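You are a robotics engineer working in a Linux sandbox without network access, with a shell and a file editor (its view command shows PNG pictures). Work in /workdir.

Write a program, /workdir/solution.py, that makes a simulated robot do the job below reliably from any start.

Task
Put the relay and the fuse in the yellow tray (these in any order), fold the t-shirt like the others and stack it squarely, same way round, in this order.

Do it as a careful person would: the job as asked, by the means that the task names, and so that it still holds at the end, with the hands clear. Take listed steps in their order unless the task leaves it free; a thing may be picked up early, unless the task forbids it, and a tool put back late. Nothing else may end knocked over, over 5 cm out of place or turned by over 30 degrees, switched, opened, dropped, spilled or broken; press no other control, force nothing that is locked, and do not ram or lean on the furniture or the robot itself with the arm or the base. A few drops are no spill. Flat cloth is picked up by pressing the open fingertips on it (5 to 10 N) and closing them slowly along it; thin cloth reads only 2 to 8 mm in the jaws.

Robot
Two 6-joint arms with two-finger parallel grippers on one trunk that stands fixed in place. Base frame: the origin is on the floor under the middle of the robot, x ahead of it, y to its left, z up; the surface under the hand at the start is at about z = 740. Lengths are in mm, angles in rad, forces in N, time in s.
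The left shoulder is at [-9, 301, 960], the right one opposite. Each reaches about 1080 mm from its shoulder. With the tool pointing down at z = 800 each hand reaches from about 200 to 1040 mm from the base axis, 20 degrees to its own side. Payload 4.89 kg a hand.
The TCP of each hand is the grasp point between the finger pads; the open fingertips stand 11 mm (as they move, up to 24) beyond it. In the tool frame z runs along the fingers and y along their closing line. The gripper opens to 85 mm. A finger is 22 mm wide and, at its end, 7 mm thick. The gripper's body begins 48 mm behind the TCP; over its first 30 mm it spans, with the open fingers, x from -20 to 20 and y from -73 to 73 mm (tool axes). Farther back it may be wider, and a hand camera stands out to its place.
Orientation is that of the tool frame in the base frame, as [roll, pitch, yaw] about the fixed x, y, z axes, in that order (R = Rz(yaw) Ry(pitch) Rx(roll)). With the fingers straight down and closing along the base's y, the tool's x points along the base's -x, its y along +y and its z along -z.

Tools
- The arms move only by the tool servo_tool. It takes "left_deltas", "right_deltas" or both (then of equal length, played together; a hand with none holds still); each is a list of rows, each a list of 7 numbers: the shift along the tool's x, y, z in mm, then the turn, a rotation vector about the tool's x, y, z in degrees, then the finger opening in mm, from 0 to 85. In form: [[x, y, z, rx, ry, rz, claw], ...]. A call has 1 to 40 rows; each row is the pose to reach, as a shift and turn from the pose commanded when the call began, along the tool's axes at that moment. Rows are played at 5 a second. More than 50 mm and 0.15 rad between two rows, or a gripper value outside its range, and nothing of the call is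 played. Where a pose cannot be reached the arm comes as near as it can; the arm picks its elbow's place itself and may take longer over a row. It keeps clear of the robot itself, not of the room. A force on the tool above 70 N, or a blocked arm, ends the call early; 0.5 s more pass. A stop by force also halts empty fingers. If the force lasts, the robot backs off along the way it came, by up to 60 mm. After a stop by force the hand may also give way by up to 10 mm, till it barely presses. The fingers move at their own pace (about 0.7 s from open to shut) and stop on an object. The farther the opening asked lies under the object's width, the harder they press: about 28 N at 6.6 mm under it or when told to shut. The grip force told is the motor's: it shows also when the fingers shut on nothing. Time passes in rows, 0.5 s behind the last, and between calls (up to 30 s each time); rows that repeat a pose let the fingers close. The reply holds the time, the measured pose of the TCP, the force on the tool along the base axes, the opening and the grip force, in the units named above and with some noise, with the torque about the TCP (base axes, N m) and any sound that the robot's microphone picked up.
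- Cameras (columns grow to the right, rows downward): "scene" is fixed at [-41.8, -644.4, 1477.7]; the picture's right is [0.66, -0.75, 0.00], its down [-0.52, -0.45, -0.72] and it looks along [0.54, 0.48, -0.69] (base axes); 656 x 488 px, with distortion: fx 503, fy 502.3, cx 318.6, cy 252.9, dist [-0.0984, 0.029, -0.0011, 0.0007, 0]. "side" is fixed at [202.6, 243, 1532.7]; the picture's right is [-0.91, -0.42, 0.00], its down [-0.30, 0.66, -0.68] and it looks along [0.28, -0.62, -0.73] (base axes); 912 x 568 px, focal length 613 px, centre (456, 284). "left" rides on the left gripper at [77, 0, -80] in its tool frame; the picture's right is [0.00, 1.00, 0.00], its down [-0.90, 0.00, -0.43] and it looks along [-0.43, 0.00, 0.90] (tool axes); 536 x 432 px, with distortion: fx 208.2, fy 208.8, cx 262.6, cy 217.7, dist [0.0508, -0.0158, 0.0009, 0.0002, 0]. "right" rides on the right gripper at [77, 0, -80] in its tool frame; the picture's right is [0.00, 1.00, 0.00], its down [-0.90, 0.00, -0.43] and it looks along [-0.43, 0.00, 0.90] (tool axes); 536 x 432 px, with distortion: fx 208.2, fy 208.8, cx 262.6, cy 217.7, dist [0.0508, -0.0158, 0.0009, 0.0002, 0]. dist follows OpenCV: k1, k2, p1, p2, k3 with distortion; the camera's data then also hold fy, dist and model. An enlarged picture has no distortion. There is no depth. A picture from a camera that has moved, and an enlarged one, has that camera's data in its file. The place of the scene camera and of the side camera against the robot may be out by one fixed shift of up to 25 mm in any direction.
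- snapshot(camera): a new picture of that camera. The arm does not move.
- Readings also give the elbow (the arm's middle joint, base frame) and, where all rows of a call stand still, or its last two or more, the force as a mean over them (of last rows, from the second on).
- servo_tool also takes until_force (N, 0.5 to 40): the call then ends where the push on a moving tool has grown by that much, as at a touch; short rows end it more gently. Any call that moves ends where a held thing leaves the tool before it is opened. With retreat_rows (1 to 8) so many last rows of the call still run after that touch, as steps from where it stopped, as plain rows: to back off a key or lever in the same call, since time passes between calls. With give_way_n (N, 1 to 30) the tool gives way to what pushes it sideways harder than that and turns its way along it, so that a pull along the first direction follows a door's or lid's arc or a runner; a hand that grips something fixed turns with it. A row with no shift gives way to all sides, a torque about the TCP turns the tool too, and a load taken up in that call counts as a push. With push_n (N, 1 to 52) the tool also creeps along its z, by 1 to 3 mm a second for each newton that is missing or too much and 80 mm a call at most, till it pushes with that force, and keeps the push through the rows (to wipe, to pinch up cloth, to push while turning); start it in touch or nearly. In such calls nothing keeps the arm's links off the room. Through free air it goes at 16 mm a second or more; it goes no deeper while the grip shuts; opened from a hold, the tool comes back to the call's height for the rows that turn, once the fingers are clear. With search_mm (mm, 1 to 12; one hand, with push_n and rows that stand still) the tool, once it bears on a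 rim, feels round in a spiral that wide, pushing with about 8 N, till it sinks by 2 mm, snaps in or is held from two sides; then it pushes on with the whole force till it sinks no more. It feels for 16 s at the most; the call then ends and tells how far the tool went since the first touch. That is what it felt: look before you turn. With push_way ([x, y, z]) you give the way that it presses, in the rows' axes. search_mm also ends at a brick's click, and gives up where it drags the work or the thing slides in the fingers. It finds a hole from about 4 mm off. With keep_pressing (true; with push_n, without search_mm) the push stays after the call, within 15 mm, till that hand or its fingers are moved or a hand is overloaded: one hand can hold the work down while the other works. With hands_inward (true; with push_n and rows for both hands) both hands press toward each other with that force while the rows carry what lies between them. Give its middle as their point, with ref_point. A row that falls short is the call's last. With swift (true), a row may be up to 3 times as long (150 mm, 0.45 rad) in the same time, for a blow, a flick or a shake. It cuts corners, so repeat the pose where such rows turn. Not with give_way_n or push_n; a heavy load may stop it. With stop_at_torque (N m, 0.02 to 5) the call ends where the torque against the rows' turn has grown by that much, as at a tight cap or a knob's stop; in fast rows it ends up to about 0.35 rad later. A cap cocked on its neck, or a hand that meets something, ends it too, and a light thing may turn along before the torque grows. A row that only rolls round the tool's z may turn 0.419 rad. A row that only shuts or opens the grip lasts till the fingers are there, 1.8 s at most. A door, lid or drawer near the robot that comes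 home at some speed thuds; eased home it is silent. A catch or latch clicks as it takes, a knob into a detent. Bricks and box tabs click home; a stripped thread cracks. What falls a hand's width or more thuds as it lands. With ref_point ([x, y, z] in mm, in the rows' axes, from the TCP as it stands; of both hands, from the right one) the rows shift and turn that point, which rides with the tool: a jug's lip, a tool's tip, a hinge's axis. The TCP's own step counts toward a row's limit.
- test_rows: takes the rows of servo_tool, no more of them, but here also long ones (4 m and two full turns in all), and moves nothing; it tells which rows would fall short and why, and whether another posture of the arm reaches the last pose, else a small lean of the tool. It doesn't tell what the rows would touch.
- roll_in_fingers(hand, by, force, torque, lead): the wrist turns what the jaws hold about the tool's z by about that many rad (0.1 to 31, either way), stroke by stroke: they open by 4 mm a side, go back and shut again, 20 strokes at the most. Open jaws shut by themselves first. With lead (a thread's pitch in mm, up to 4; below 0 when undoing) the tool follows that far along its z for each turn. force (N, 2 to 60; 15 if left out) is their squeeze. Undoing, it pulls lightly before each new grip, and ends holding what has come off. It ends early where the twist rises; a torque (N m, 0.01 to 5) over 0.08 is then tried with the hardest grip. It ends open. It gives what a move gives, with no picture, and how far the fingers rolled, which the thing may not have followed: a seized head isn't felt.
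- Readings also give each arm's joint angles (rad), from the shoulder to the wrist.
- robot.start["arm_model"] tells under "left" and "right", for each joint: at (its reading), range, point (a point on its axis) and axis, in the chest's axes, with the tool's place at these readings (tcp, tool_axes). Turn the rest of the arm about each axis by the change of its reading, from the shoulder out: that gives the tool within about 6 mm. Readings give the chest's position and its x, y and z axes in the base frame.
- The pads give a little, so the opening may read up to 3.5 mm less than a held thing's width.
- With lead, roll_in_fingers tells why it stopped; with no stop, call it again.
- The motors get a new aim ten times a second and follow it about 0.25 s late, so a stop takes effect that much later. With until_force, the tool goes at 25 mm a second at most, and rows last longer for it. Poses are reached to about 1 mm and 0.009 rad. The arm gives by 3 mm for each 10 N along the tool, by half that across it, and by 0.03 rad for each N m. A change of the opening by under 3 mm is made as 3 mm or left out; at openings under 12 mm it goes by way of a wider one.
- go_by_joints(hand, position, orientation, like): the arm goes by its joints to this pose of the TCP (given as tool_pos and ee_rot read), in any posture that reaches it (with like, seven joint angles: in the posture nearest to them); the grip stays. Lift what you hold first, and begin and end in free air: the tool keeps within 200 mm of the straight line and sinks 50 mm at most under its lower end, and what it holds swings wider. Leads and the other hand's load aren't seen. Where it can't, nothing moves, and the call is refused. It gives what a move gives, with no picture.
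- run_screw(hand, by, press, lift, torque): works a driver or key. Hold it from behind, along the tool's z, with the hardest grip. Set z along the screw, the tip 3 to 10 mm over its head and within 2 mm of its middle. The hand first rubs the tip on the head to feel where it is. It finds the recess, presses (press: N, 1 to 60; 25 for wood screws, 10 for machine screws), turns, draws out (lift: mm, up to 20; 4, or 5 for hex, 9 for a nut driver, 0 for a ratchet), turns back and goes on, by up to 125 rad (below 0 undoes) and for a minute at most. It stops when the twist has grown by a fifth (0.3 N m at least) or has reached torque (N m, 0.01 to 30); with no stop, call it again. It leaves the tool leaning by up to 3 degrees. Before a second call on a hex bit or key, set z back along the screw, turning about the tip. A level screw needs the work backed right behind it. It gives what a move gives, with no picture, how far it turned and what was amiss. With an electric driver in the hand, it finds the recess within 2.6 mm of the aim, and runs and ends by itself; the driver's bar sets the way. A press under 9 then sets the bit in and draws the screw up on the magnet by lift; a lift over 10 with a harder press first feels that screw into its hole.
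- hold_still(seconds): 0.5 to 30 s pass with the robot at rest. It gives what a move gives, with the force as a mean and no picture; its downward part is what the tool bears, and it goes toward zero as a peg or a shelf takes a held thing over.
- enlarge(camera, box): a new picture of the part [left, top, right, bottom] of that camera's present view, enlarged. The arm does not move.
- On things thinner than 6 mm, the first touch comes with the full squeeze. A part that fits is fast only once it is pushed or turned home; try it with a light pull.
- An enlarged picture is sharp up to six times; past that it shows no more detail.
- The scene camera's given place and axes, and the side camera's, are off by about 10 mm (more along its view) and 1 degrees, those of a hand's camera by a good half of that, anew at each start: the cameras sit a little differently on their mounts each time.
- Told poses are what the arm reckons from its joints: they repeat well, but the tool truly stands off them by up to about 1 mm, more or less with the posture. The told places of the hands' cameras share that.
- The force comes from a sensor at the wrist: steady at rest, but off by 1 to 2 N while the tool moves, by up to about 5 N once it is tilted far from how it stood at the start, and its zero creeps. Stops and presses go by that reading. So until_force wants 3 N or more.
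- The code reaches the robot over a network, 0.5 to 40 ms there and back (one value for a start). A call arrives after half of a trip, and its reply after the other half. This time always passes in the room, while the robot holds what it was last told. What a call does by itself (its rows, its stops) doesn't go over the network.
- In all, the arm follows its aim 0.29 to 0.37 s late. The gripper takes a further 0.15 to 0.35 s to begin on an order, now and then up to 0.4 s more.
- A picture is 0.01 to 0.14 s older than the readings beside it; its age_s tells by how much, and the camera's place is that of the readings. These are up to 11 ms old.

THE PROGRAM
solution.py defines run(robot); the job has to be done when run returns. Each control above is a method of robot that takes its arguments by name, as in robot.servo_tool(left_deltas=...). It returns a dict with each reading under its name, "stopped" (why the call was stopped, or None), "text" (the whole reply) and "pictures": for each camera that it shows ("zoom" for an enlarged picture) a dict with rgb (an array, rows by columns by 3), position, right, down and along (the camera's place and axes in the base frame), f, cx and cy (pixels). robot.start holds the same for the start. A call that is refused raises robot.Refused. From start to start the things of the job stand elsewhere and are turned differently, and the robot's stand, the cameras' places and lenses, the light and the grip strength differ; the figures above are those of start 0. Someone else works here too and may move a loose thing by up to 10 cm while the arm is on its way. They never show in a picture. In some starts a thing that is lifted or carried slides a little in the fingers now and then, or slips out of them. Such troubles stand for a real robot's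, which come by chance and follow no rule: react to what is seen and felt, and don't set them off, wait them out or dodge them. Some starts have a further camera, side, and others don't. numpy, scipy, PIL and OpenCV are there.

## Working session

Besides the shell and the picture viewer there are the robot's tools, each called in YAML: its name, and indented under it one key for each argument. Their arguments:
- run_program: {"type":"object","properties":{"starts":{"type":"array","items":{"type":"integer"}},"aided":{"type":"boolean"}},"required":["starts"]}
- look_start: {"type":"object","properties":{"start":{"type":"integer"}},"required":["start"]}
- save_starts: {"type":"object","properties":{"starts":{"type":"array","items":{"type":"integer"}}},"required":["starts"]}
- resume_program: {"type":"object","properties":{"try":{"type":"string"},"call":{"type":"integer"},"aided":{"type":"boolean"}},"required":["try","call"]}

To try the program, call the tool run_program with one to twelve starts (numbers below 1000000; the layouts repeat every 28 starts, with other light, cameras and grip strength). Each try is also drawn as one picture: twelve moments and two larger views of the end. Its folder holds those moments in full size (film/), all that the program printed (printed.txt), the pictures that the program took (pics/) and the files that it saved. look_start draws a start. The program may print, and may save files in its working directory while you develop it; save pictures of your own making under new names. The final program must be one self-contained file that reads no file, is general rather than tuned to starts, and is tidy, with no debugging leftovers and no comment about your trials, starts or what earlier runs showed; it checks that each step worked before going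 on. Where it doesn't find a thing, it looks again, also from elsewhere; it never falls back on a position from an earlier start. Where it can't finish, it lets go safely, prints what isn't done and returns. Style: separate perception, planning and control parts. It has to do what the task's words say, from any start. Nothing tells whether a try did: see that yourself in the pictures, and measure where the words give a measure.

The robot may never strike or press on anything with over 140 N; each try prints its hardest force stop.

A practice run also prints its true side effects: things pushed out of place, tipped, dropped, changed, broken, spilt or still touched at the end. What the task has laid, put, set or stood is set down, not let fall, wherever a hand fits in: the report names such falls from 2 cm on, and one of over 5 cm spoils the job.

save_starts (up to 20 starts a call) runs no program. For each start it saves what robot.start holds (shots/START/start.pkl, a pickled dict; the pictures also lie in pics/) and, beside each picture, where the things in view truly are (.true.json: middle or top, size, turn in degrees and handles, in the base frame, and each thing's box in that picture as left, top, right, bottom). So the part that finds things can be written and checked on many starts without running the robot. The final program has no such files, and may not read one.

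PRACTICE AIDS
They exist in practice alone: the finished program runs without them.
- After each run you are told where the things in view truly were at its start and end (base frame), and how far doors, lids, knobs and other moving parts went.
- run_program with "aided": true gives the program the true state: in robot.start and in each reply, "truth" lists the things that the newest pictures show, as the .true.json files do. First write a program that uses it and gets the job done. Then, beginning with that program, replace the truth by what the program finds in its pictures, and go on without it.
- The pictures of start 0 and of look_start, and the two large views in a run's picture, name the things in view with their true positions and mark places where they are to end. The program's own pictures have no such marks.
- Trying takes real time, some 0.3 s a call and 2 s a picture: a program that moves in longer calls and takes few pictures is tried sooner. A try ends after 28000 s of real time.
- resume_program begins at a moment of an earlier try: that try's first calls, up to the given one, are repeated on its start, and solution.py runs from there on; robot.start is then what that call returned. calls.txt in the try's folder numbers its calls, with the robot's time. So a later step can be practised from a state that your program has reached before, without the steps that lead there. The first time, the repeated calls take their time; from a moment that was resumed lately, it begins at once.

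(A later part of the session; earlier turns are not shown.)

View /workdir/view/a.jpg

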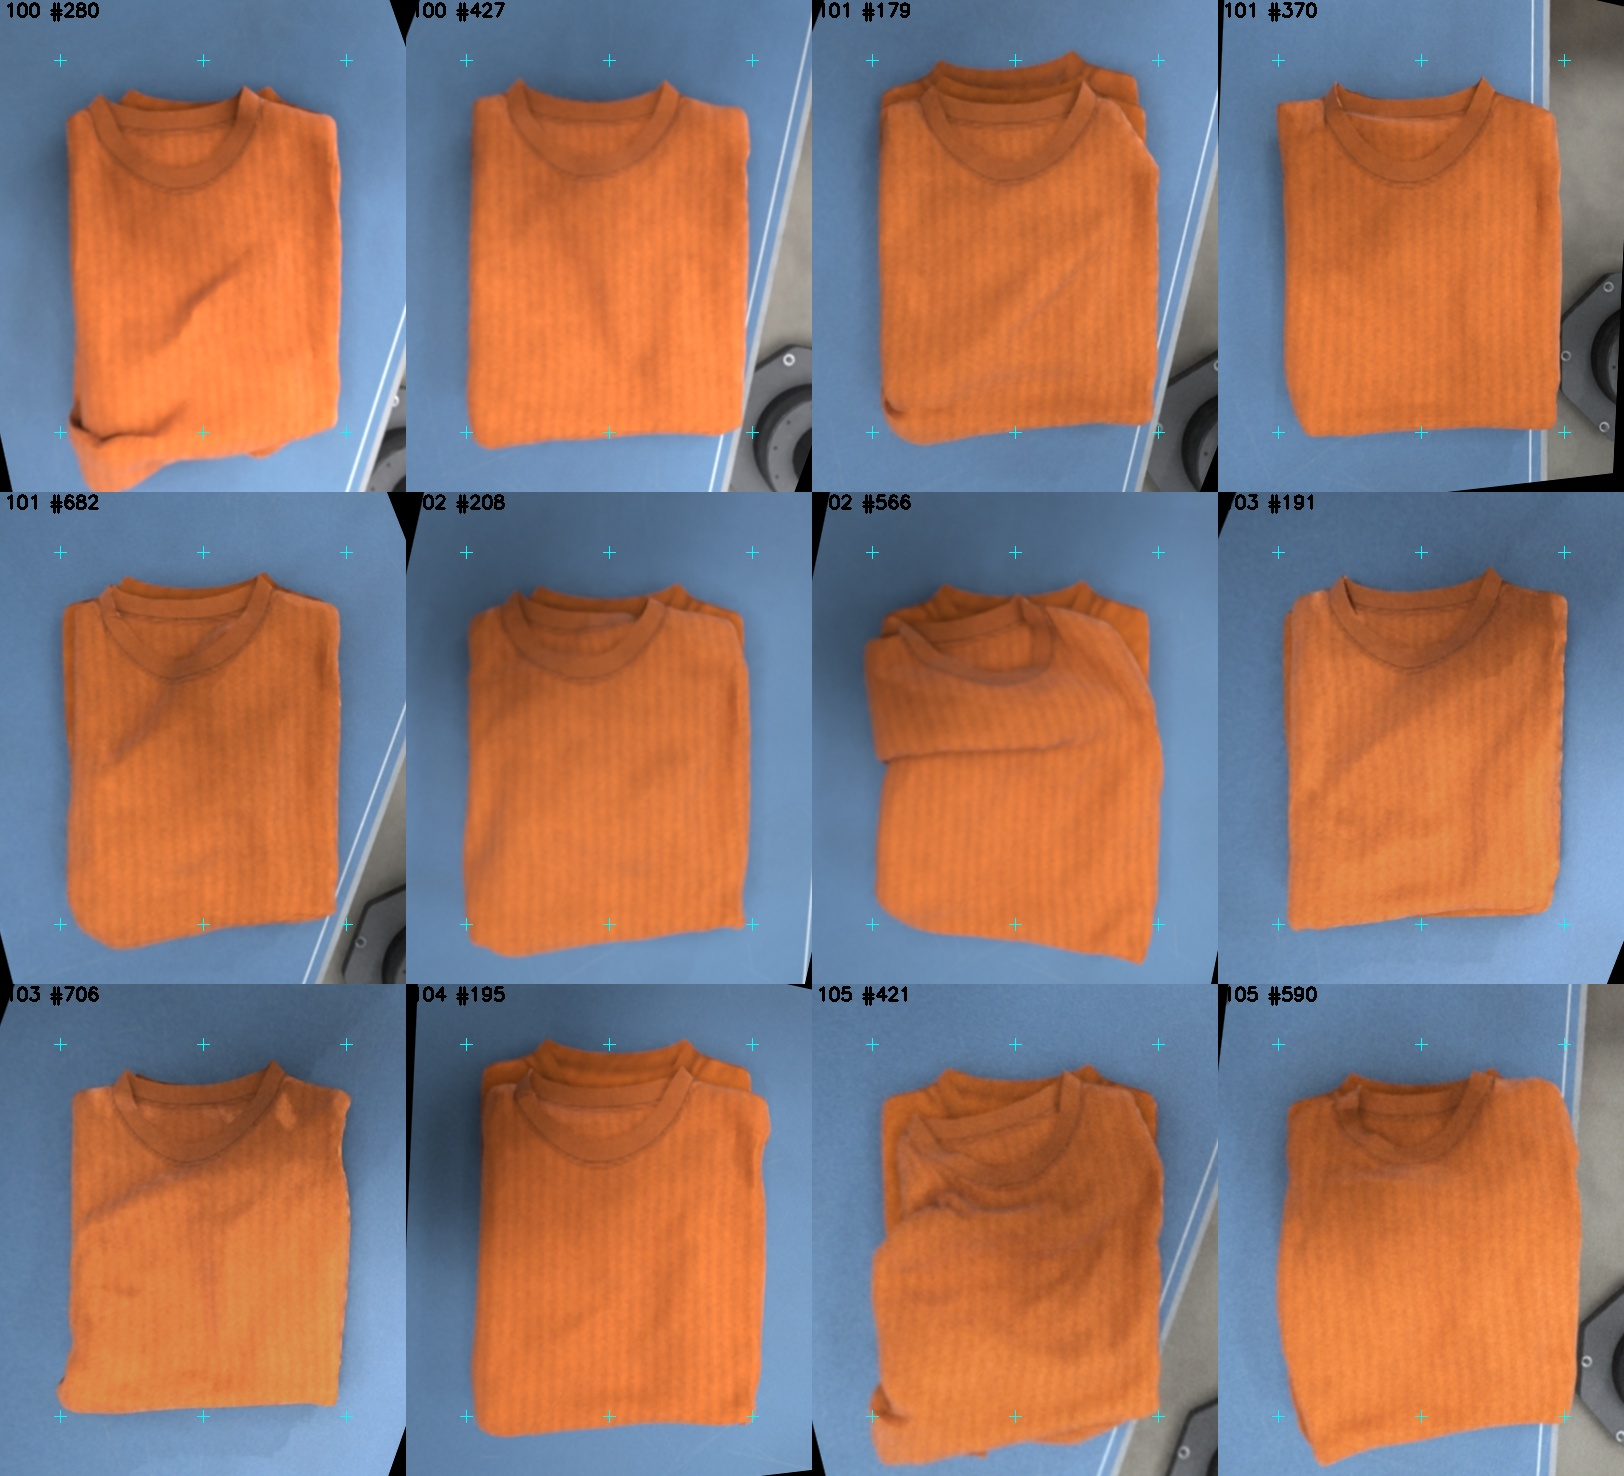

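```bash
cd /workdir; python3 dev/ends.py 021 106 107 108 109 110 111 | cut -c1-200 | grep -v '^   shut'; cp view/a.jpg view/b.jpg
```

```text
106 flat? 0.5 [672.  670.5 676.5] [237.5 228.5] [-209. -218.] crease 0.004 | 
   [348.  358.5 358.5] crease 0.015 | 
   stacked [-14.7   3.7   5.9  -4.2] bulge 4 neck 0.013 crease 0.001 | 
106 flat? 1.0 [645.  658.5 672. ] [227. 251.] [-210.5 -209. ] crease 0.059 | 
   [355.5 358.5 357. ] crease 0.046 | 
   stacked [-24.4   7.8  14.   -0.2] bulge 4 neck 0.023 crease 0.006 | 
107 flat? 0.0 [675. 678. 678.] [239. 236.] [-206. -224.] crease 0.002 | 
   [358.5 358.5 354. ] crease 0.016 | 
   stacked [-14.7  -5.9  54.6  -4.7] bulge 4 neck 0.032 crease 0.006 | 
107 flat? 0.0 [690.  685.5 687. ] [243.5 236. ] [-227. -233.] crease 0.004 | 
   [360. 360. 357.] crease 0.074 | 
   stacked [-26.1   5.5  33.3   0.5] bulge 8 neck 0.049 crease 0.014 | 
107 flat? 1.0 [663.  646.5 673.5] [236. 230.] [-210.5 -222.5] crease 0.069 | 
   [351.  361.5 363. ] crease 0.049 | 
   stacked [-25.9  -8.5  62.1  -2.1] bulge 4 neck 0.014 crease 0.085 | 
108 flat? 0.0 [682.5 681.  666. ] [236.  225.5] [-216.5 -222.5] crease 0.012 | 
   [361.5 357.  354. ] crease 0.049 | 
   stacked [-24.5  -4.4   1.9   0.9] bulge 7 neck 0.045 crease 0.027 | 
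108 flat? 1.0 [663. 669. 684.] [236.  231.5] [-215.  -222.5] crease 0.001 | 
   [369.  364.5 354. ] crease 0.105 | 
   stacked [-25.2  -0.4   1.7  -1.9] bulge 5 neck 0.018 crease 0.005 | 
109 flat? 0.5 [633.  672.  691.5] [242. 257.] [-174.5 -180.5] crease 0.006 | 
   [352.5 352.5 349.5] crease 0.092 | 
   stacked [-21.3  -6.6   9.7   9.8] bulge 3 neck 0.004 crease 0.006 | 
109 flat? 0.5 [657. 678. 684.] [243.5 263. ] [-185.  -183.5] crease 0.033 | 
   [373.5 366.  354. ] crease 0.031 | 
   stacked [-16.6  -6.6  15.1  14.1] bulge 8 neck 0.025 crease 0.000 | 
109 flat? 1.0 [660. 675. 687.] [237.5 251. ] [-195.5 -204.5] crease 0.017 | 
   [375. 363. 345.] crease 0.071 | 
   stacked [-19.5  -2.9  11.4   6.9] bulge 5 neck 0.016 crease 0.005 | 
110 flat? 1.0 [655.5 667.5 687. ] [237.5 233. ] [-209.  -213.5] crease 0.023 | 
   [352.5 352.5 352.5] crease 0.061 | 
   stacked [-25.5  -4.8  53.    1.1] bulge 5 neck 0.042 crease 0.040 | 
110 flat? 0.0 [685.5 684.  681. ] [237.5 227. ] [-192.5 -212. ] crease 0.020 | 
   [354.  354.  349.5] crease 0.064 | 
   stacked [-30.4  -5.   13.3   0.2] bulge 5 neck 0.012 crease 0.034 | 
110 flat? 0.9 [669.  679.5 684. ] [240.5 237.5] [-200. -188.] crease 0.030 | 
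   [366.  358.5 351. ] crease 0.105 | 
   stacked [-21.6  -7.5   6.4   5.4] bulge 4 neck 0.038 crease 0.010 | 
111 flat? 1.0 [664.5 675.  678. ] [245.  264.5] [-198.5 -200. ] crease 0.000 | 
   [379.5 376.5 373.5] crease 0.111 | 
   stacked [-27.2  -5.6  17.6  -0.5] bulge 4 neck 0.005 crease 0.002 | 
```

View /workdir/view/b.jpg

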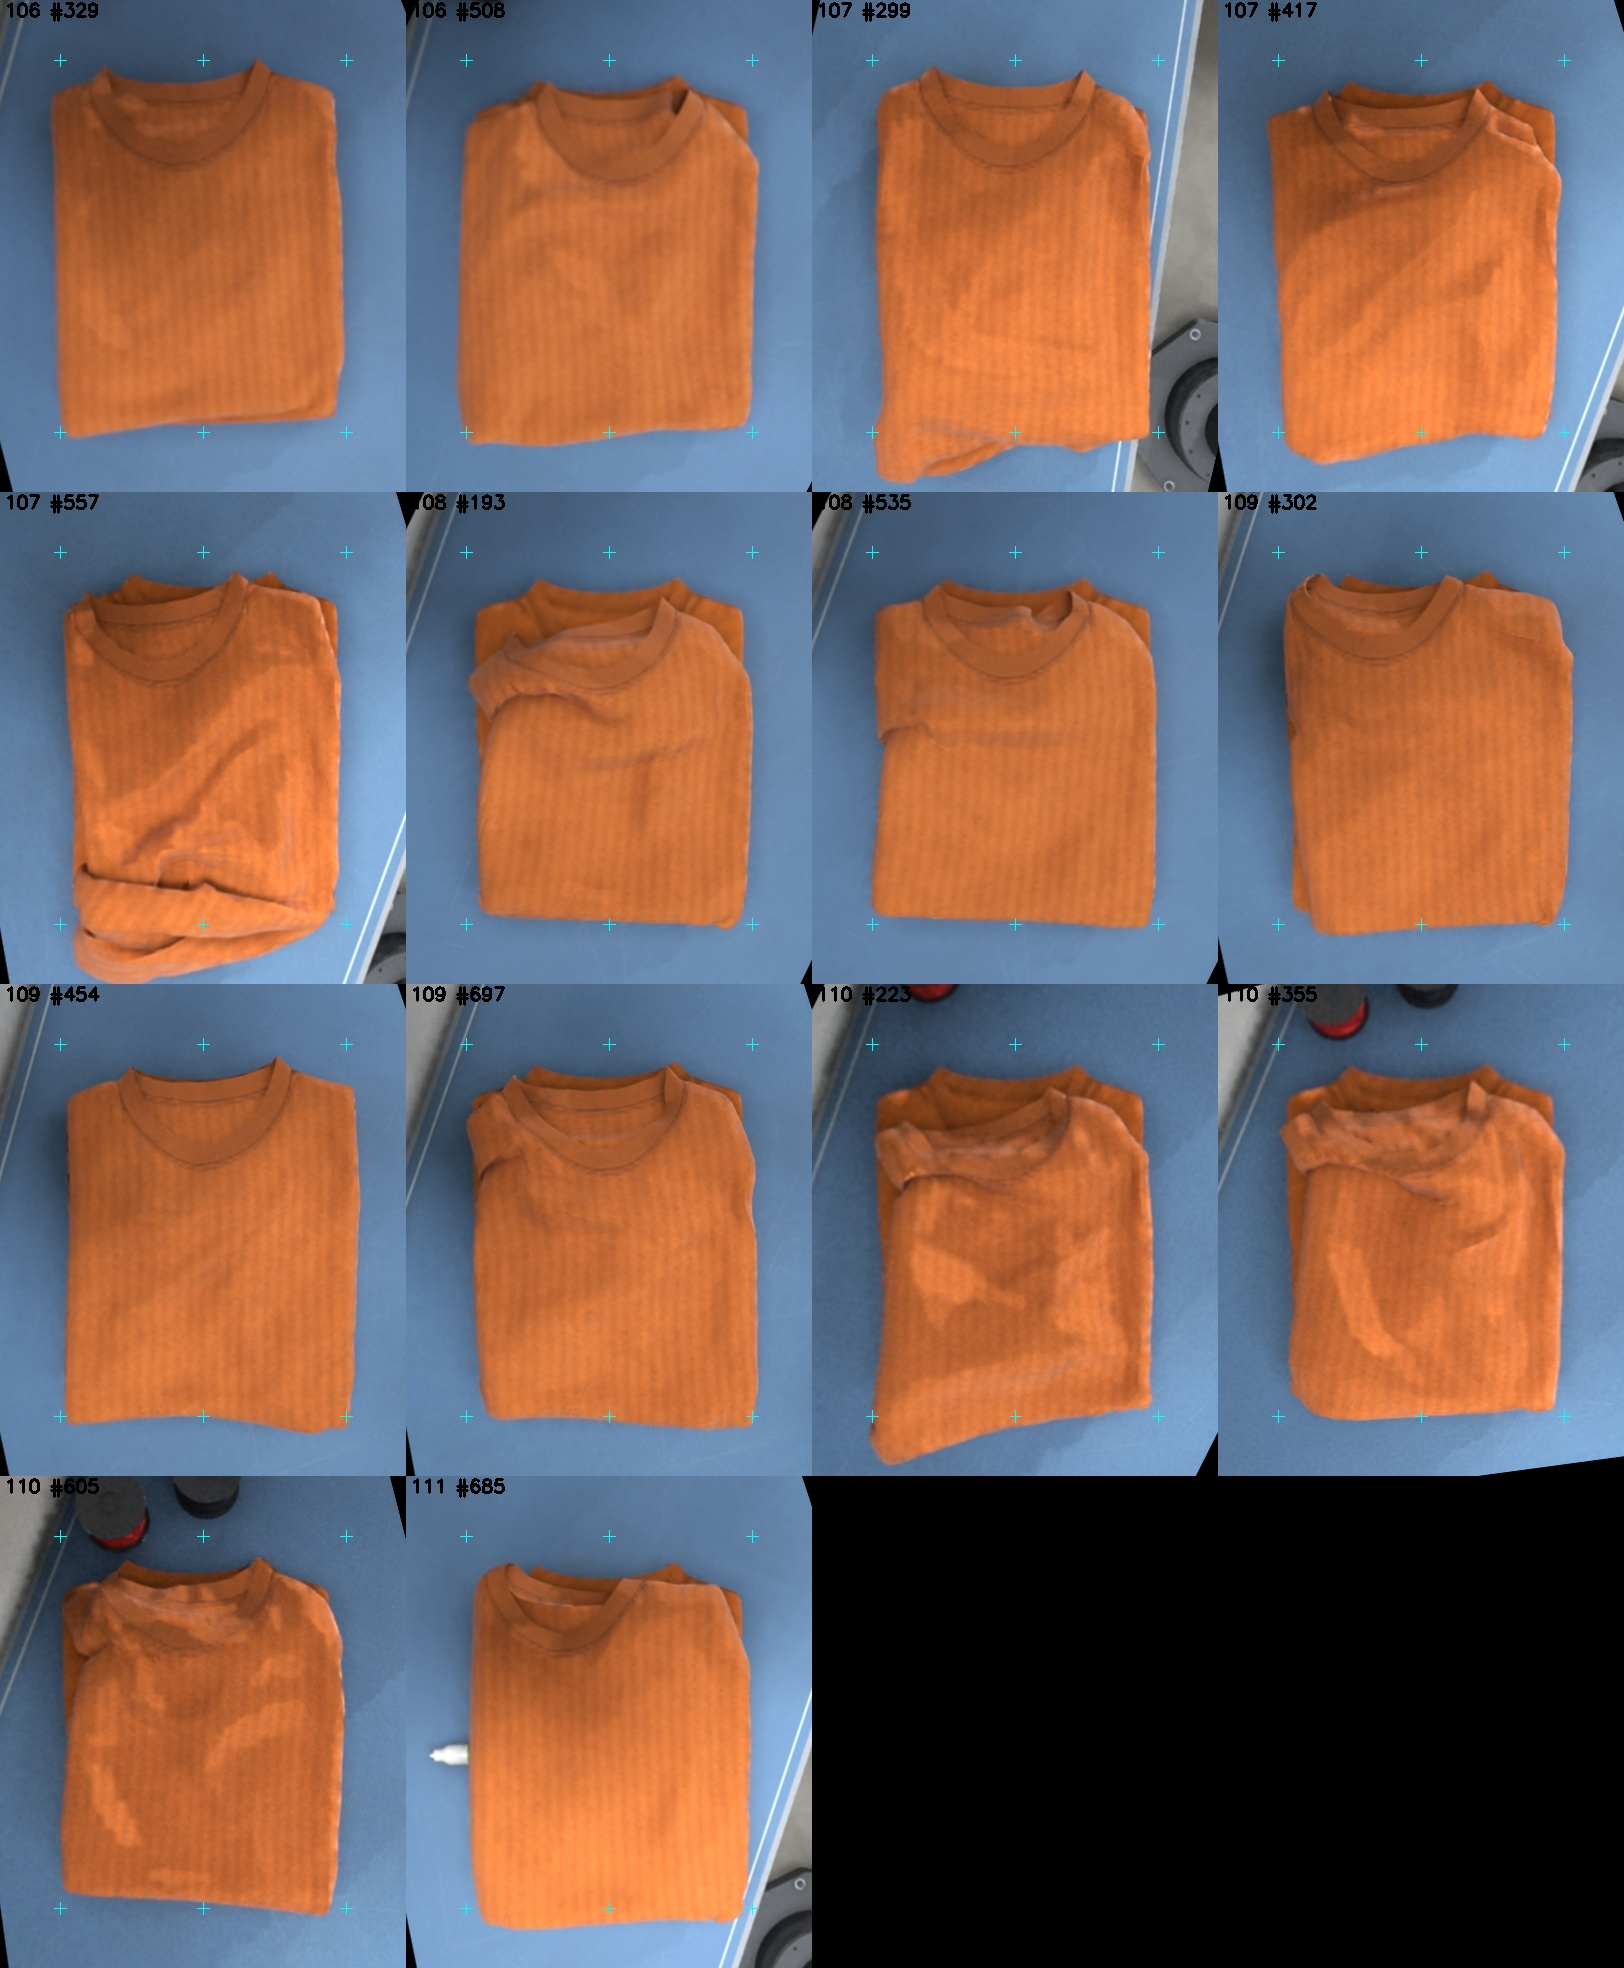

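```bash
cd /workdir; cat src/f_job.py
```

```text
# ======================================================================================
# Control: the job
# ======================================================================================
class Bench:
    """What is known of the work place, and the looking that it takes."""

    def __init__(self, hands):
        self.hands, self.arms = hands, hands.arms
        self.mat = self.tray = self.pile = self.floor = None
        self.views = []

    @property
    def near(self):
        return self.mat.centre[0] - self.mat.length / 2

    def room(self, xy):
        """How much room spots of the table have to the things that stand on it."""
        return np.minimum(self.floor(xy), self.tray.outside(xy))

    def parked(self, hand, farther=0.0):
        y = SIDE[hand] * (max(420, SIDE[hand] * self.mat.centre[1] + 520) + farther)
        return pose((430, y), 1200, 0, self.hands.pose[hand][GAP])

    def travel(self, goals, height=900.0, then=()):
        """Takes hands up and over to their goals; an idle hand that is in the way steps aside."""
        hands, best = self.hands, None
        raised = {h: shifted(p, max(0, height - p[2])) for h, p in hands.pose.items()}
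        paths = {h: [raised[h]] + list(w) for h, w in goals.items()}
        plans = [[paths]]
        for farther in (0.0, 280.0):
            both = {h: [raised[h], self.parked(h, farther)] for h in HANDS if h not in goals and raised[h][GAP] > 20 and self.mat}
            both.update(paths)
            plans += [[both]] + [[{h: w} for h, w in order] for order in itertools.permutations(both.items())]
        for hand, other in itertools.permutations(HANDS):
            if raised[hand][GAP] > 20 and self.mat:
                low = shifted(self.parked(hand), raised[hand][2] - 1200)
                for way_out in ([shifted(raised[hand], xy=low[:2])], [raised[hand], low]):
                    plans.append([{hand: way_out + [self.parked(hand)]}] + [{h: w} for h, w in (
                        (other, paths.get(other)), (hand, goals.get(hand))) if w])
        for plan in plans:
            start, room = dict(hands.pose), np.inf
            for leg in plan:
                room = min(room, hands.room(leg, start))
                start.update({h: w[-1] for h, w in leg.items()})
            if best is None or room > best[0] + 5:
                best = room, plan
            if room > 15:
                break
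        hands.move(*best[1], *then)

    def survey(self, spread=0.0):
        """Pictures of the whole mat from both hands."""
        spots = {h: self.mat.centre + vec(-30, SIDE[h] * (300 + spread)) for h in HANDS}
        self.travel({h: [lookout(self.arms[h], vec(xy[0], np.clip(xy[1], *sorted((-50 * SIDE[h], 900 * SIDE[h])))), 660)]
                     for h, xy in spots.items()})
        self.views = [self.hands.look(h) for h in HANDS]
        return self.views

    def explore(self):
        """Finds the mat, the tray and the pile."""
        views = self.hands.first_views
        for lean in (0.0, -15.0, 15.0):
            self.hands.move({h: [pose(p[:2], 1260, 0, 85, (lean, 0))] for h, p in self.hands.pose.items()})
            views = views + [self.hands.look(h) for h in HANDS]
            self.mat = find_mat(views)
            if self.mat:
                break
        else:
            raise Trouble('the mat is not to be seen')
        for spread in (0.0, 150.0, -100.0):
            views = views + self.survey(spread)
            self.mat = find_mat(views)
            self.tray = find_tray(views[2:], self.mat)
            self.pile = find_pile(views[-2:], self.mat)
            if self.tray and self.pile:
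                self.hands.wall = self.mat.centre[0] + self.mat.length / 2 + 10
                return
        raise Trouble('the tray or the pile is not to be seen')

    def map_floor(self):
        """Notes where the table is free, and where the pile lies."""
        views = self.survey()
        self.tray = find_tray(views, self.mat) or self.tray
        self.floor = Floor(views, self.mat, self.tray)
        self.pile = find_pile(views, self.mat, self.pile) or self.pile

    def overlook(self, points, z, among=HANDS):
        """A picture of these points from above, and the hand that took it."""
        _, goal, hand = max((overlook(self.arms[h], points, z, self.hands.wall) + (h,) for h in among), key=lambda o: o[0])
        goals, other = {hand: [goal]}, self.hands.pose[OTHER[hand]]
        if norm(other[:2] - points.mean(0)) < 480:
            goals[OTHER[hand]] = [shifted(self.parked(OTHER[hand]), gap=85)]
        self.travel(goals, 880)
        return self.hands.look(hand), hand

    def withdraw(self):
        """Opens the hands where they are and raises them clear of the table."""
        hands = self.hands
        hands.grip(HANDS, max(30, *(p[GAP] for p in hands.pose.values())))
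        self.travel({h: [shifted(p, max(0, 1000 - p[2]))] for h, p in hands.pose.items()})

    def hand_for(self, *spots):
        """The hand that reaches these spots more easily."""
        return min(HANDS, key=lambda h: max(abs(norm(xy - self.arms[h].base[:2]) - 600) for xy in spots))


class Parts:
    """Puts the small parts in the tray."""
    NAMES = ('relay', 'fuse')

    def __init__(self, bench):
        self.bench, self.hands = bench, bench.hands
        self.seen, self.mistaken = {}, []

    def candidates(self, view, name):
        """What may be a part in a picture; the relay's white label is not the fuse."""
        found = find_parts(view, name, self.bench.mat)
        relays = find_parts(view, 'relay', self.bench.mat)[:1] if name == 'fuse' and found else []
        return [f for f in found if all(norm(f[1].centre - relay.centre) > 22 for _, relay in relays)]

    def record(self, views, names=NAMES):
        """Records where these pictures show the parts; the clearest sight of each counts."""
        for name in names:
            found = [(flaw + 0.4 * sum(norm(box.centre - xy) < 40 for xy in self.mistaken), box)
                     for view in views for flaw, box in self.candidates(view, name)]
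            flaw, box = min(found, key=lambda f: f[0], default=(np.inf, None))
            self.seen[name] = box if flaw < 0.8 else None

    def stowed(self, name):
        return self.seen[name] is not None and self.bench.tray.outside(self.seen[name].centre) < -8

    def find(self, name):
        """Looks over the mat, then along its edges from outside."""
        bench, mat = self.bench, self.bench.mat
        if self.seen[name] is None:
            self.record(bench.survey(), [name])
        for ahead, left in ((-1, 0.75), (-1, 0.3), (-0.2, 1.05), (-0.3, 0.4), (-1, -0.2), (0.3, 0.6)):
            if self.seen[name] is not None:
                return
            xy = mat.point(ahead * (mat.length / 2 + 20), left * mat.width / 2)
            hand = bench.hand_for(xy)
            with suppress(Trouble):
                bench.travel({hand: [camera_pose(bench.arms[hand], xy, TABLE + 380, bench.arms[hand].heading(xy))]})
                self.record([self.hands.look(hand)], [name])
        if self.seen[name] is None:
            raise Trouble('the %s is not to be seen' % name)

    def sight(self, hand, name, around):
        """The part in a new picture, and the tray too if that shows."""
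        view = self.hands.look(hand)
        self.bench.tray = find_tray([view], self.bench.mat) or self.bench.tray
        found = [box for _, box in self.candidates(view, name) if norm(box.centre - around) < 150]
        self.seen[name] = found[0] if found else None
        if not found:
            self.mistaken.append(around)
            raise Trouble('the %s is no longer where it was' % name)
        return found[0]

    def pick(self, hand, name):
        hands, arm, part = self.hands, self.hands.arms[hand], self.seen[name]
        for _ in range(4):
            eye = 2 * part.centre - self.bench.mat.nearest(part.centre, 40 if name == 'fuse' else 0)
            self.bench.travel({hand: [camera_pose(arm, eye, TABLE + 250, arm.heading(eye))]}, 860)
            part, before = self.sight(hand, name, part.centre), part
            if norm(part.centre - before.centre) > 35:
                continue
            others = [self.bench.tray] + [box for n, box in self.seen.items() if n != name and box is not None]
            grasp = part_grasp(arm, part, name == 'relay' or part.length > 1.6 * part.width, others)
            hands.move({hand: [shifted(grasp, 62)]})
            if norm(self.sight(hand, name, part.centre).centre - part.centre) < 14:
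                break
            part = self.seen[name]
        else:
            raise Trouble('the %s does not stay put' % name)
        hands.move({hand: [grasp]}, speed=140)
        hands.grip([hand], 10)
        if hands.gap(hand) < 14:
            raise Trouble('the %s is not in the fingers' % name)

    def place(self, hand, name):
        hands, arm = self.hands, self.hands.arms[hand]
        low = hands.pose[hand]
        for height in (45, 45, 17):
            tray = self.bench.tray
            slots = [tray.point(s * 0.21 * tray.length, 0) for s in (1, -1)]
            other = next((self.seen[n] for n in self.NAMES if n != name and self.stowed(n)), None)
            slot = max(slots, key=lambda xy: xy[0] if other is None else norm(xy - other.centre))
            goal = pose(slot, low[2] + height, nearest_yaw(arm, slot, tray.angle + 90), low[GAP])
            if height == 17:
                hands.move({hand: [goal]}, speed=120)
            elif norm(goal[:2] - hands.pose[hand][:2]) > 12:
                self.bench.travel({hand: [goal]}, goal[2] + 14 * (other is not None))
                self.bench.tray = find_tray([hands.look(hand)], self.bench.mat) or tray
            if hands.gap(hand) < 14:
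                raise Trouble('the %s slipped out' % name)
        hands.touch_down(hand, 20, 4)
        hands.grip([hand], hands.gap(hand) + 18)
        hands.move({hand: [shifted(hands.pose[hand], 75)]}, speed=250)

    def check(self, hand):
        tray, arm = self.bench.tray, self.hands.arms[hand]
        self.bench.travel({hand: [lookout(arm, tray.centre, 380, arm.heading(tray.centre))]}, 840)
        view, before = self.hands.look(hand), dict(self.seen)
        self.bench.tray = find_tray([view], self.bench.mat) or tray
        self.record([view])
        return before

    def stow_all(self):
        self.record(self.bench.views)
        self.stow_rest()

    def confirm(self):
        """Looks into the tray once more and puts back what has left it."""
        self.check(self.bench.hand_for(self.bench.tray.centre))
        self.stow_rest()

    def stow_rest(self):
        for _ in range(8):
            name = next((n for n in self.NAMES if not self.stowed(n)), None)
            if name is None:
                return
            self.find(name)
            if self.stowed(name):
                continue
            hand = self.bench.hand_for(self.seen[name].centre, self.bench.tray.centre)
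            try:
                self.pick(hand, name)
                self.place(hand, name)
            except Trouble as trouble:
                print('Trying again: %s.' % trouble)
                self.let_go(hand)
            before = self.check(hand)
            self.seen.update({n: box for n, box in before.items() if n != name and self.seen[n] is None})
        if not all(self.stowed(n) for n in self.NAMES):
            raise Trouble('the relay or the fuse is not in the tray')

    def let_go(self, hand):
        """Sets down whatever the hand still holds and opens it."""
        hands = self.hands
        if hands.pose[hand][GAP] < 20:
            if hands.gap(hand) > 14:
                hands.touch_down(hand, min(95, hands.pose[hand][2] - TABLE - 20), 4)
            hands.grip([hand], min(85, hands.gap(hand) + 25))


class Tray:
    """Sets the tray aside to make room for the shirt, and back."""

    def __init__(self, bench):
        self.bench, self.hands, self.arm = bench, bench.hands, bench.arms['left']
        self.home = None

    def sight(self):
        bench = self.bench
        for distance in (330, 560):
            xy = bench.tray.centre
            bench.travel({'left': [lookout(self.arm, xy, distance, self.arm.heading(xy))]}, 860)
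            tray = find_tray([self.hands.look('left')], bench.mat)
            if tray:
                bench.tray = tray
                return tray
        raise Trouble('the tray is not to be seen')

    def carry(self, goal):
        """Pinches a wall of the tray and takes it to a goal, just clear of the table."""
        hands = self.hands
        for _ in range(4):
            tray = self.bench.tray
            if norm(tray.centre - goal.centre) < 22 and abs(wrap(tray.angle - goal.angle, 180)) < 12:
                return
            course = tray_course(self.arm, tray, goal)
            self.bench.travel({'left': [shifted(course[0], 90)]}, 860, [({'left': [shifted(course[0], 24)]}, 250)])
            if not hands.touch_down('left', 25, 6):
                hands.grip(['left'], 0)
                note('tray held', 'side')
                if hands.gap('left') > 0.5:
                    with suppress(Trouble):
                        hands.move({'left': [shifted(p, 6, 0) for p in course] + [shifted(course[-1], gap=0)]}, speed=160)
                        self.bench.tray = goal
                note('tray set', 'side')
                hands.grip(['left'], 30)
            hands.move({'left': [shifted(hands.pose['left'], 90)]}, speed=250)
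            self.sight()
            note('tray %s' % (self.bench.tray,))
        raise Trouble('the tray does not get to its place')

    def set_aside(self):
        self.bench.map_floor()
        tray = self.sight()
        berth = tray_berth(self.arm, tray, self.bench.mat, self.bench.floor)
        note('berth %s' % (berth,))
        if tray.corners()[:, 1].min() < min(310, berth.corners()[:, 1].min() - 50):
            self.home = tray
            self.carry(berth)

    def put_back(self):
        if self.home:
            self.sight()
            self.carry(self.home)


class Pile:
    """Slides the pile of folded shirts to where the work needs it, and back."""

    def __init__(self, bench):
        self.bench, self.hands, self.level = bench, bench.hands, PILE_TOP
        view = self.sight()
        self.home = bench.pile = collar_first(view, bench.pile)

    def sight(self):
        """Finds the pile anew. Returns the picture."""
        bench = self.bench
        for margin in (60, 200, 330):
            box = bench.pile._replace(length=PACKET[0] + margin, width=PACKET[1] + margin)
            view, _ = bench.overlook(box.corners(), self.level, ['right'])
            pile = find_pile([view], bench.mat, bench.pile, self.level)
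            if pile:
                moved, bench.pile = norm(pile.centre - box.centre), pile
                if moved < margin / 2 + 15:
                    return view
        raise Trouble('the pile is not to be seen')

    def slide(self, strain, room=None):
        """Pushes the pile as long as that lowers a strain."""
        bench, hands = self.bench, self.hands
        pushes = Pushes(hands.arms['right'], bench.mat, room or bench.room)
        self.sight()
        for _ in range(9):
            push = pushes.best(bench.pile, strain)
            if push is None:
                break
            course, expected = pushes.course(bench.pile, *push)
            note('push %s -> %s' % (push, expected))
            try:
                bench.travel({'right': [shifted(course[0], 125)]}, 890, [({'right': course[:1]}, 220)])
                bench.pile = expected
                hands.move(({'right': course[1:-1]}, 120), ({'right': [course[-1], shifted(course[-1], 110)]}, 260))
            except Trouble as trouble:
                print('Looking at the pile again: %s.' % trouble)
            self.sight()
            note('pile %s' % (bench.pile,), pile=True)
        note('strain %.0f' % strain(np.array([complex(*bench.pile.centre)]), np.radians([bench.pile.angle]))[0])

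    def off_home(self, centres, angles):
        return abs(centres - complex(*self.home.centre)) + 3 * abs(wrap(np.degrees(angles) - self.home.angle))

    def clear_lane(self, y, room):
        """Slides the pile aside till all of it lies to the right of a line. Tells whether there was need to."""
        def strain(centres, angles):
            reach = abs(np.sin(angles)) * PACKET[0] / 2 + abs(np.cos(angles)) * PACKET[1] / 2
            return np.maximum(0, centres.imag + reach - y) + 0.1 * self.off_home(centres, angles)

        needed = self.bench.pile.corners()[:, 1].max() > y + 8
        if needed:
            self.slide(strain, room)
        return needed

    def put_back(self):
        self.slide(self.off_home)
        pile = self.bench.pile
        if norm(pile.centre - self.home.centre) > 40 or abs(wrap(pile.angle - self.home.angle)) > 20:
            raise Trouble('the pile is not back in its place')
```

```bash
cd /workdir; cat dev/tucks.py; cat dev/t_end.py | head -40; cat src/b2_cloth.py
```

```text
import sys; sys.path.insert(0,'/workdir/dev')
from ds import *
ims=[]
for run in sys.argv[1:]:
    run='/workdir/runs/'+run; S=shots(run); L=open(run+'/log.txt').read().split('\n')
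    for i,l in enumerate(L):
        m=re.match(r'\[#(\d+) [^\]]*\] (tucked.*)',l)
        if not m or not any(' stack ' in x for x in L[i+1:i+4]): continue
        n=int(m[1]); F=patch(m[2]); p=S[n]; e=View(pic(p)).mount_error(); v=View(pic(p),np.zeros(4) if e is None else e)
        loc=Chart((-30,-270),(400,330),1.4).xy; sh=v.shade(F.points(loc),TABLE+8); hp=sh-cv2.GaussianBlur(sh,(0,0),22)
        k=v.kinds(F.points(loc),TABLE+8)==CLOTH; w=cv2.GaussianBlur(k.astype('f4'),(0,0),22)+1e-3; hp=cv2.GaussianBlur(sh,(0,0),1.5)-cv2.GaussianBlur(sh*k,(0,0),22)/w
        im=cv2.cvtColor((np.clip(128+hp*900,0,255)*k).astype('u1'),cv2.COLOR_GRAY2BGR); px=lambda a,b:(int((b+270)/1.4),int((a+30)/1.4))
        if L[i+1].strip().startswith('~'):
            c=F.local(np.array([[float(x) for x in w.split(',')] for w in L[i+1].split()[1:6]])[:,:2])
            for j,q in enumerate(c[:4]): cv2.circle(im,px(*q),4,(0,0,255) if j<2 else (255,100,0),2)
        cv2.line(im,px(102,118),px(102,162),(0,255,0),1); cv2.putText(im,run[-11:],(3,14),0,.5,(0,255,255)); ims.append(im)
sheet_of(ims,4,'/workdir/view/a.jpg')
import sys,json,numpy as np,cv2
from PIL import Image
src=''.join(open('/workdir/src/'+f).read() for f in ('a_head.py','b_see.py','b2_cloth.py'))
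exec(src)
def pic(p):
    d=json.load(open(p[:-4]+'.json')); d['rgb']=np.array(Image.open(p).convert('RGB')); return d
def top(p,pile,z,m=70,gain=4):
    v=View(pic(p)); g=Chart((-186-m,-143-m),(186+m,143+m),1.0).xy[::-1,::-1]
    xy=pile.centre+g@np.array([way(pile.angle),way(pile.angle+90)])
    im=sample(v.rgb,*v.project(xy,z)); 
    sh=np.log(im[...,0]+im[...,1]+10); hp=cv2.GaussianBlur(sh,(0,0),1.5)-cv2.GaussianBlur(sh,(0,0),10)
    out=np.clip(im*.9,0,255).astype('u1')[...,::-1].copy(); h=np.clip(128+hp*255*gain,0,255).astype('u1'); h=cv2.cvtColor(h,8)
    for o in (out,h):
        for (x,y) in [(m,m),(m+286,m),(m,m+372),(m+286,m+372),(m+143,m),(m+143,m+372)]: cv2.drawMarker(o,(x,y),(255,255,0),0,12,1)
    return np.hstack([out,h])
if __name__=='__main__':
    R='/workdir/runs/'
    a=top(R+'018_start18/pics/216_zoom.png',Patch(vec(646,-462),-74.,372,286),PILE_TOP+14)
    b=top(R+'018_start18/pics/215_right.png',Patch(vec(646,-462),-74.,372,286),PILE_TOP+14)
    c=top(R+'018_start18/pics/242_right.png',Patch(vec(571,-688),-2.,372,286),PILE_TOP+14)
    d=top(R+'018_start18/pics/053_right.png',Patch(vec(561,-783),-2.,372,286),PILE_TOP) if 0 else c*0
    cv2.imwrite('/workdir/view/a.jpg',np.vstack([np.hstack([a,b]),np.hstack([c,d])]))


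# ======================================================================================
# Perception: the loose shirt
# ======================================================================================
# A place on the flat shirt is (distance down from the top of the collar, distance from the middle).
LENGTH, HALF_WIDTH = 660.0, 238.0
SLEEVE = np.array([(285.0, 250), (297, 286), (171, 371), (60, 215)])
FLANK = np.array([(340.0, HALF_WIDTH), (295, HALF_WIDTH)])
FAR_SEAM = np.array([(310.0, -HALF_WIDTH), (LENGTH, -HALF_WIDTH), (LENGTH, -70)])
CORNER = np.array([(170.0, 170), (0, 0), (170, -170)])


def neckline(depth, half=85.0, count=9):
    b = np.linspace(half, -half, count)
    return np.c_[depth * (1 - (b / half) ** 2) ** 0.65, b]


COLLAR = np.vstack([SLEEVE[-1:], neckline(22), SLEEVE[-1:] * (1, -1)])


class Sheet(Chart):
    """Where the loose shirt lies on the mat, seen from above. What the pile hides is unknown."""

    def __init__(self, views, mat, pile, level=TABLE + 5):
        half = vec(mat.length, mat.width) / 2 + 30
        super().__init__(mat.centre - half, mat.centre + half, 3.0)
        cloth, bare = np.zeros((2,) + self.xy.shape[:2], bool)
        for view in views:
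            kind, clear = view.kinds(self.xy, level), mat.outside(self.xy) < 8
            for z in (TABLE, TABLE + 20, PILE_TOP) if pile else ():
                share = (z - level) / (view.position[2] - level)
                clear &= pile.outside(self.xy + share * (view.position[:2] - self.xy)) > 17
            cloth |= clear & (kind == CLOTH)
            bare |= clear & np.isin(kind, (MAT, YELLOW))
        parts = blobs(grown(grown(cloth & ~bare, -2), 2), 300)
        if not parts:
            raise Trouble('the shirt is not to be seen')
        self.mask = ndimage.binary_fill_holes(parts[0])
        self.points = self.xy[self.mask]
        self.area = len(self.points) * self.step ** 2
        self.field = cv2.GaussianBlur(self.mask.astype('f4') - (bare & ~self.mask), (0, 0), 1.7)

    def tip(self, reach, depth=42.0):
        """A spot just inside the cloth where a measure (one value for each point) is greatest, and the way in."""
        end = self.points[np.argmax(reach)]
        inward = unit(self.points[norm(self.points - end, axis=1) < depth].mean(0) - end)
        return end + depth / 2 * inward, inward

    def edge(self, xy, direction, reach=330.0):
        """Where a line from a point first meets the cloth."""
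        line = xy + np.outer(np.arange(0, reach, 1.5), direction)
        inside = self.read(self.mask.astype('f4'), line, cv2.INTER_LINEAR) > 0.5
        if not inside.any():
            raise Trouble('the shirt does not lie where it was laid')
        return line[np.argmax(inside)]

    def agreement(self, chain, frames):
        """How well a piece of outline follows the cloth's edge, for each frame (x, y, angle); 1 is best."""
        points, normals = (a @ (1, 1j) for a in along_outline(chain, 12.0, closed=False))
        origins, turns = (frames[:, :2] @ (1, 1j))[:, None], np.exp(1j * np.radians(frames[:, 2:]))
        inner, outer = (origins + turns * (points + s * normals) for s in (-8, 8))
        inner, outer = (self.read(self.field, np.stack([z.real, z.imag], -1), cv2.INTER_LINEAR) for z in (inner, outer))
        return (inner - outer).sum(1) / (0.6 + 0.7 * (abs(inner) + abs(outer) > 0.3) * 2).sum(1)


def best_frame(fit, tries, count):
    """The best fit and its frame, polished from so many of the best tries (x, y, angle) that lie apart."""
    tries, found = tries[np.argsort(-fit(tries))], []
    while len(found) < count and len(tries):
        best = polish(lambda p: -fit(p[None])[0], tries[0], vec(8, 8, 3))
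        found.append((fit(best[None])[0], Patch(best[:2], best[2], 0, 0)))
        tries = tries[norm(tries[:, :2] - tries[0, :2], axis=1) > 70]
    return max(found, key=lambda f: f[0])


def find_collar(sheet):
    """The fit and the frame, pointing left or right, in which the shoulders and a sleeve follow the cloth's edge."""
    def fit(frames):
        sleeves = [sheet.agreement(chain, frames) for chain in (SLEEVE, SLEEVE[::-1] * (1, -1))]
        return 0.45 * sheet.agreement(COLLAR, frames) + 0.25 * sheet.agreement(COLLAR[1:-1], frames) \
            + 0.3 * np.max(sleeves, 0)

    border, angles = sheet.outline(sheet.mask)[::3], np.r_[-150:-41:6, 42:151:6]
    return best_frame(fit, np.vstack([np.c_[border - 22 * way(a), np.full(len(border), a)] for a in angles]), 3)


def refit_collar(sheet, guess, reach):
    """The fit and the frame, near a guess, in which the shoulders and the near side follow the cloth's edge."""
    def fit(frames):
        return sum(w * sheet.agreement(chain, frames) for w, chain in (
            (0.55, COLLAR), (0.3, COLLAR[1:-1]), (0.05, SLEEVE), (0.1, FLANK)))

    steps = np.arange(-reach, reach + 1, 10.0)
    return best_frame(fit, np.array([np.r_[guess.point(a, b), guess.angle + turn]
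                                     for a in steps for b in steps for turn in range(-15, 16, 5)]), 1)


def find_far_side(sheet):
    """The fit and the frame, pointing left, in which the far sleeve, side and hem corner follow the cloth's edge."""
    def fit(frames):
        return 0.6 * sheet.agreement(FAR_SEAM, frames) + 0.4 * sheet.agreement(SLEEVE[::-1] * (1, -1), frames)

    border = sheet.outline(sheet.mask)[::3]
    return best_frame(fit, np.vstack([np.c_[border - LENGTH * way(a) + HALF_WIDTH * way(a + 90), np.full(len(border), a)]
                                      for a in range(45, 116, 5)]), 2)


def find_hem_corner(sheet):
    """The fit and the place of a square corner with long edges on the cloth's far side; left is better than right."""
    middle = sheet.points.mean(0)

    def fit(frames):
        return sheet.agreement(CORNER, frames) + (frames[:, 1] - middle[1]) / 8000

    border = sheet.outline(sheet.mask)[::2]
    border = border[border[:, 0] > middle[0]]
    value, frame = best_frame(fit, np.vstack([np.c_[border, np.full(len(border), a)] for a in range(100, 261, 6)]), 2)
    return value, frame.centre


def neckline_strength(view, frame, level):
    """How clearly a line runs across the cloth where the front's neckline would be."""
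    offsets = np.arange(-30.0, 45.0, 1.5)
    curve = neckline(85, count=41)[6:-6]
    normals = unit(np.gradient(curve, axis=0)) @ np.array([[0, 1], [-1, 0]])
    best = 0.0
    for shift in (-12, -6, 0, 6, 12):
        shade = view.shade(frame.points(curve[:, None] + (0, shift) + offsets[:, None] * normals[:, None]), level)
        ridge = ndimage.gaussian_filter1d(shade, 4.0, axis=1) - ndimage.gaussian_filter1d(shade, 1.0, axis=1)
        best = max(best, np.percentile(ndimage.maximum_filter1d(ridge, 3, axis=1), 30, axis=0)[8:-8].max())
    return best


def creased(view, frame, level, depth):
    """The share of the chest in which creases or edges show, darker by so much than the cloth beside them."""
    local = Chart((0, -150), (PACKET[0], 150), 2.0).xy
    shade = cv2.GaussianBlur(view.shade(frame.points(local), level), (0, 0), sigmaX=1.8, sigmaY=1.2)
    chest = (abs(local - (195, 0)) < (150, 122)).all(-1) & (norm(local / (128, 112), axis=-1) > 1)
    return (cv2.morphologyEx(shade, cv2.MORPH_BLACKHAT, disc(6))[chest] > depth).mean()


def lengths(sheet, frame, sides):
    """How far the cloth reaches from the collar, along lines at these distances from the middle."""
    return vec(*(frame.local(sheet.edge(frame.point(LENGTH + 90, b), -way(frame.angle), 650))[0] for b in sides))


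def widths(sheet, frame, a):
    """Where the cloth's near and far edges lie, so far down from the collar."""
    return vec(*(frame.local(sheet.edge(frame.point(a, 380 * s), -s * way(frame.angle + 90), 380))[1] for s in (1, -1)))


def far_side(sheet, frame, flat):
    """The spots by which to lift the shirt's far side: at its shoulder and toward its hem; None if they don't show."""
    local, inward = frame.local(sheet.points), way(frame.angle + 90)
    shoulder = frame.point(80, -190)
    low, _ = sheet.tip(np.where(local[:, 0] > 440, local @ (1, -0.7), -np.inf), 50)
    try:
        shift = norm(sheet.edge(shoulder, inward, 70) - shoulder)
        if flat and frame.local(low)[0] > 590:
            low = sheet.edge(frame.point(580, -330), inward) + 22 * inward
    except Trouble:
        return None
    shoulder = shoulder + (shift + 15) * inward * (shift > 1)
    return [shoulder, low] if (440 if flat else 470) < norm(low - shoulder) < 640 else None


def overhangs(sheet, pile):
    """How far cloth stands out over each of the pile's edges: collar end, left, other end, right."""
    local = pile.local(sheet.points)
    local = local[pile.outside(sheet.points) < 200]
    return np.r_[local.max(0), -local.min(0)] - np.tile(PACKET, 2) / 2


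def bulge(sheet, pile):
    """How far cloth stands out of the straight course of the stack's sides and of its lower end."""
    points, worst = sheet.points[pile.outside(sheet.points) < 200], 0.0
    for turn, length in ((90, PACKET[0]), (180, PACKET[1]), (270, PACKET[0])):
        out, along = pile._replace(angle=pile.angle + turn).local(points).T
        stations = np.arange(20 - length / 2, length / 2 - 19, 12)
        edge = vec(*(out[abs(along - station) < 6].max(initial=0) for station in stations))
        edge -= theilslopes(edge, stations)[0] * stations
        worst = max(worst, edge.max() - np.median(edge))
    return worst
```

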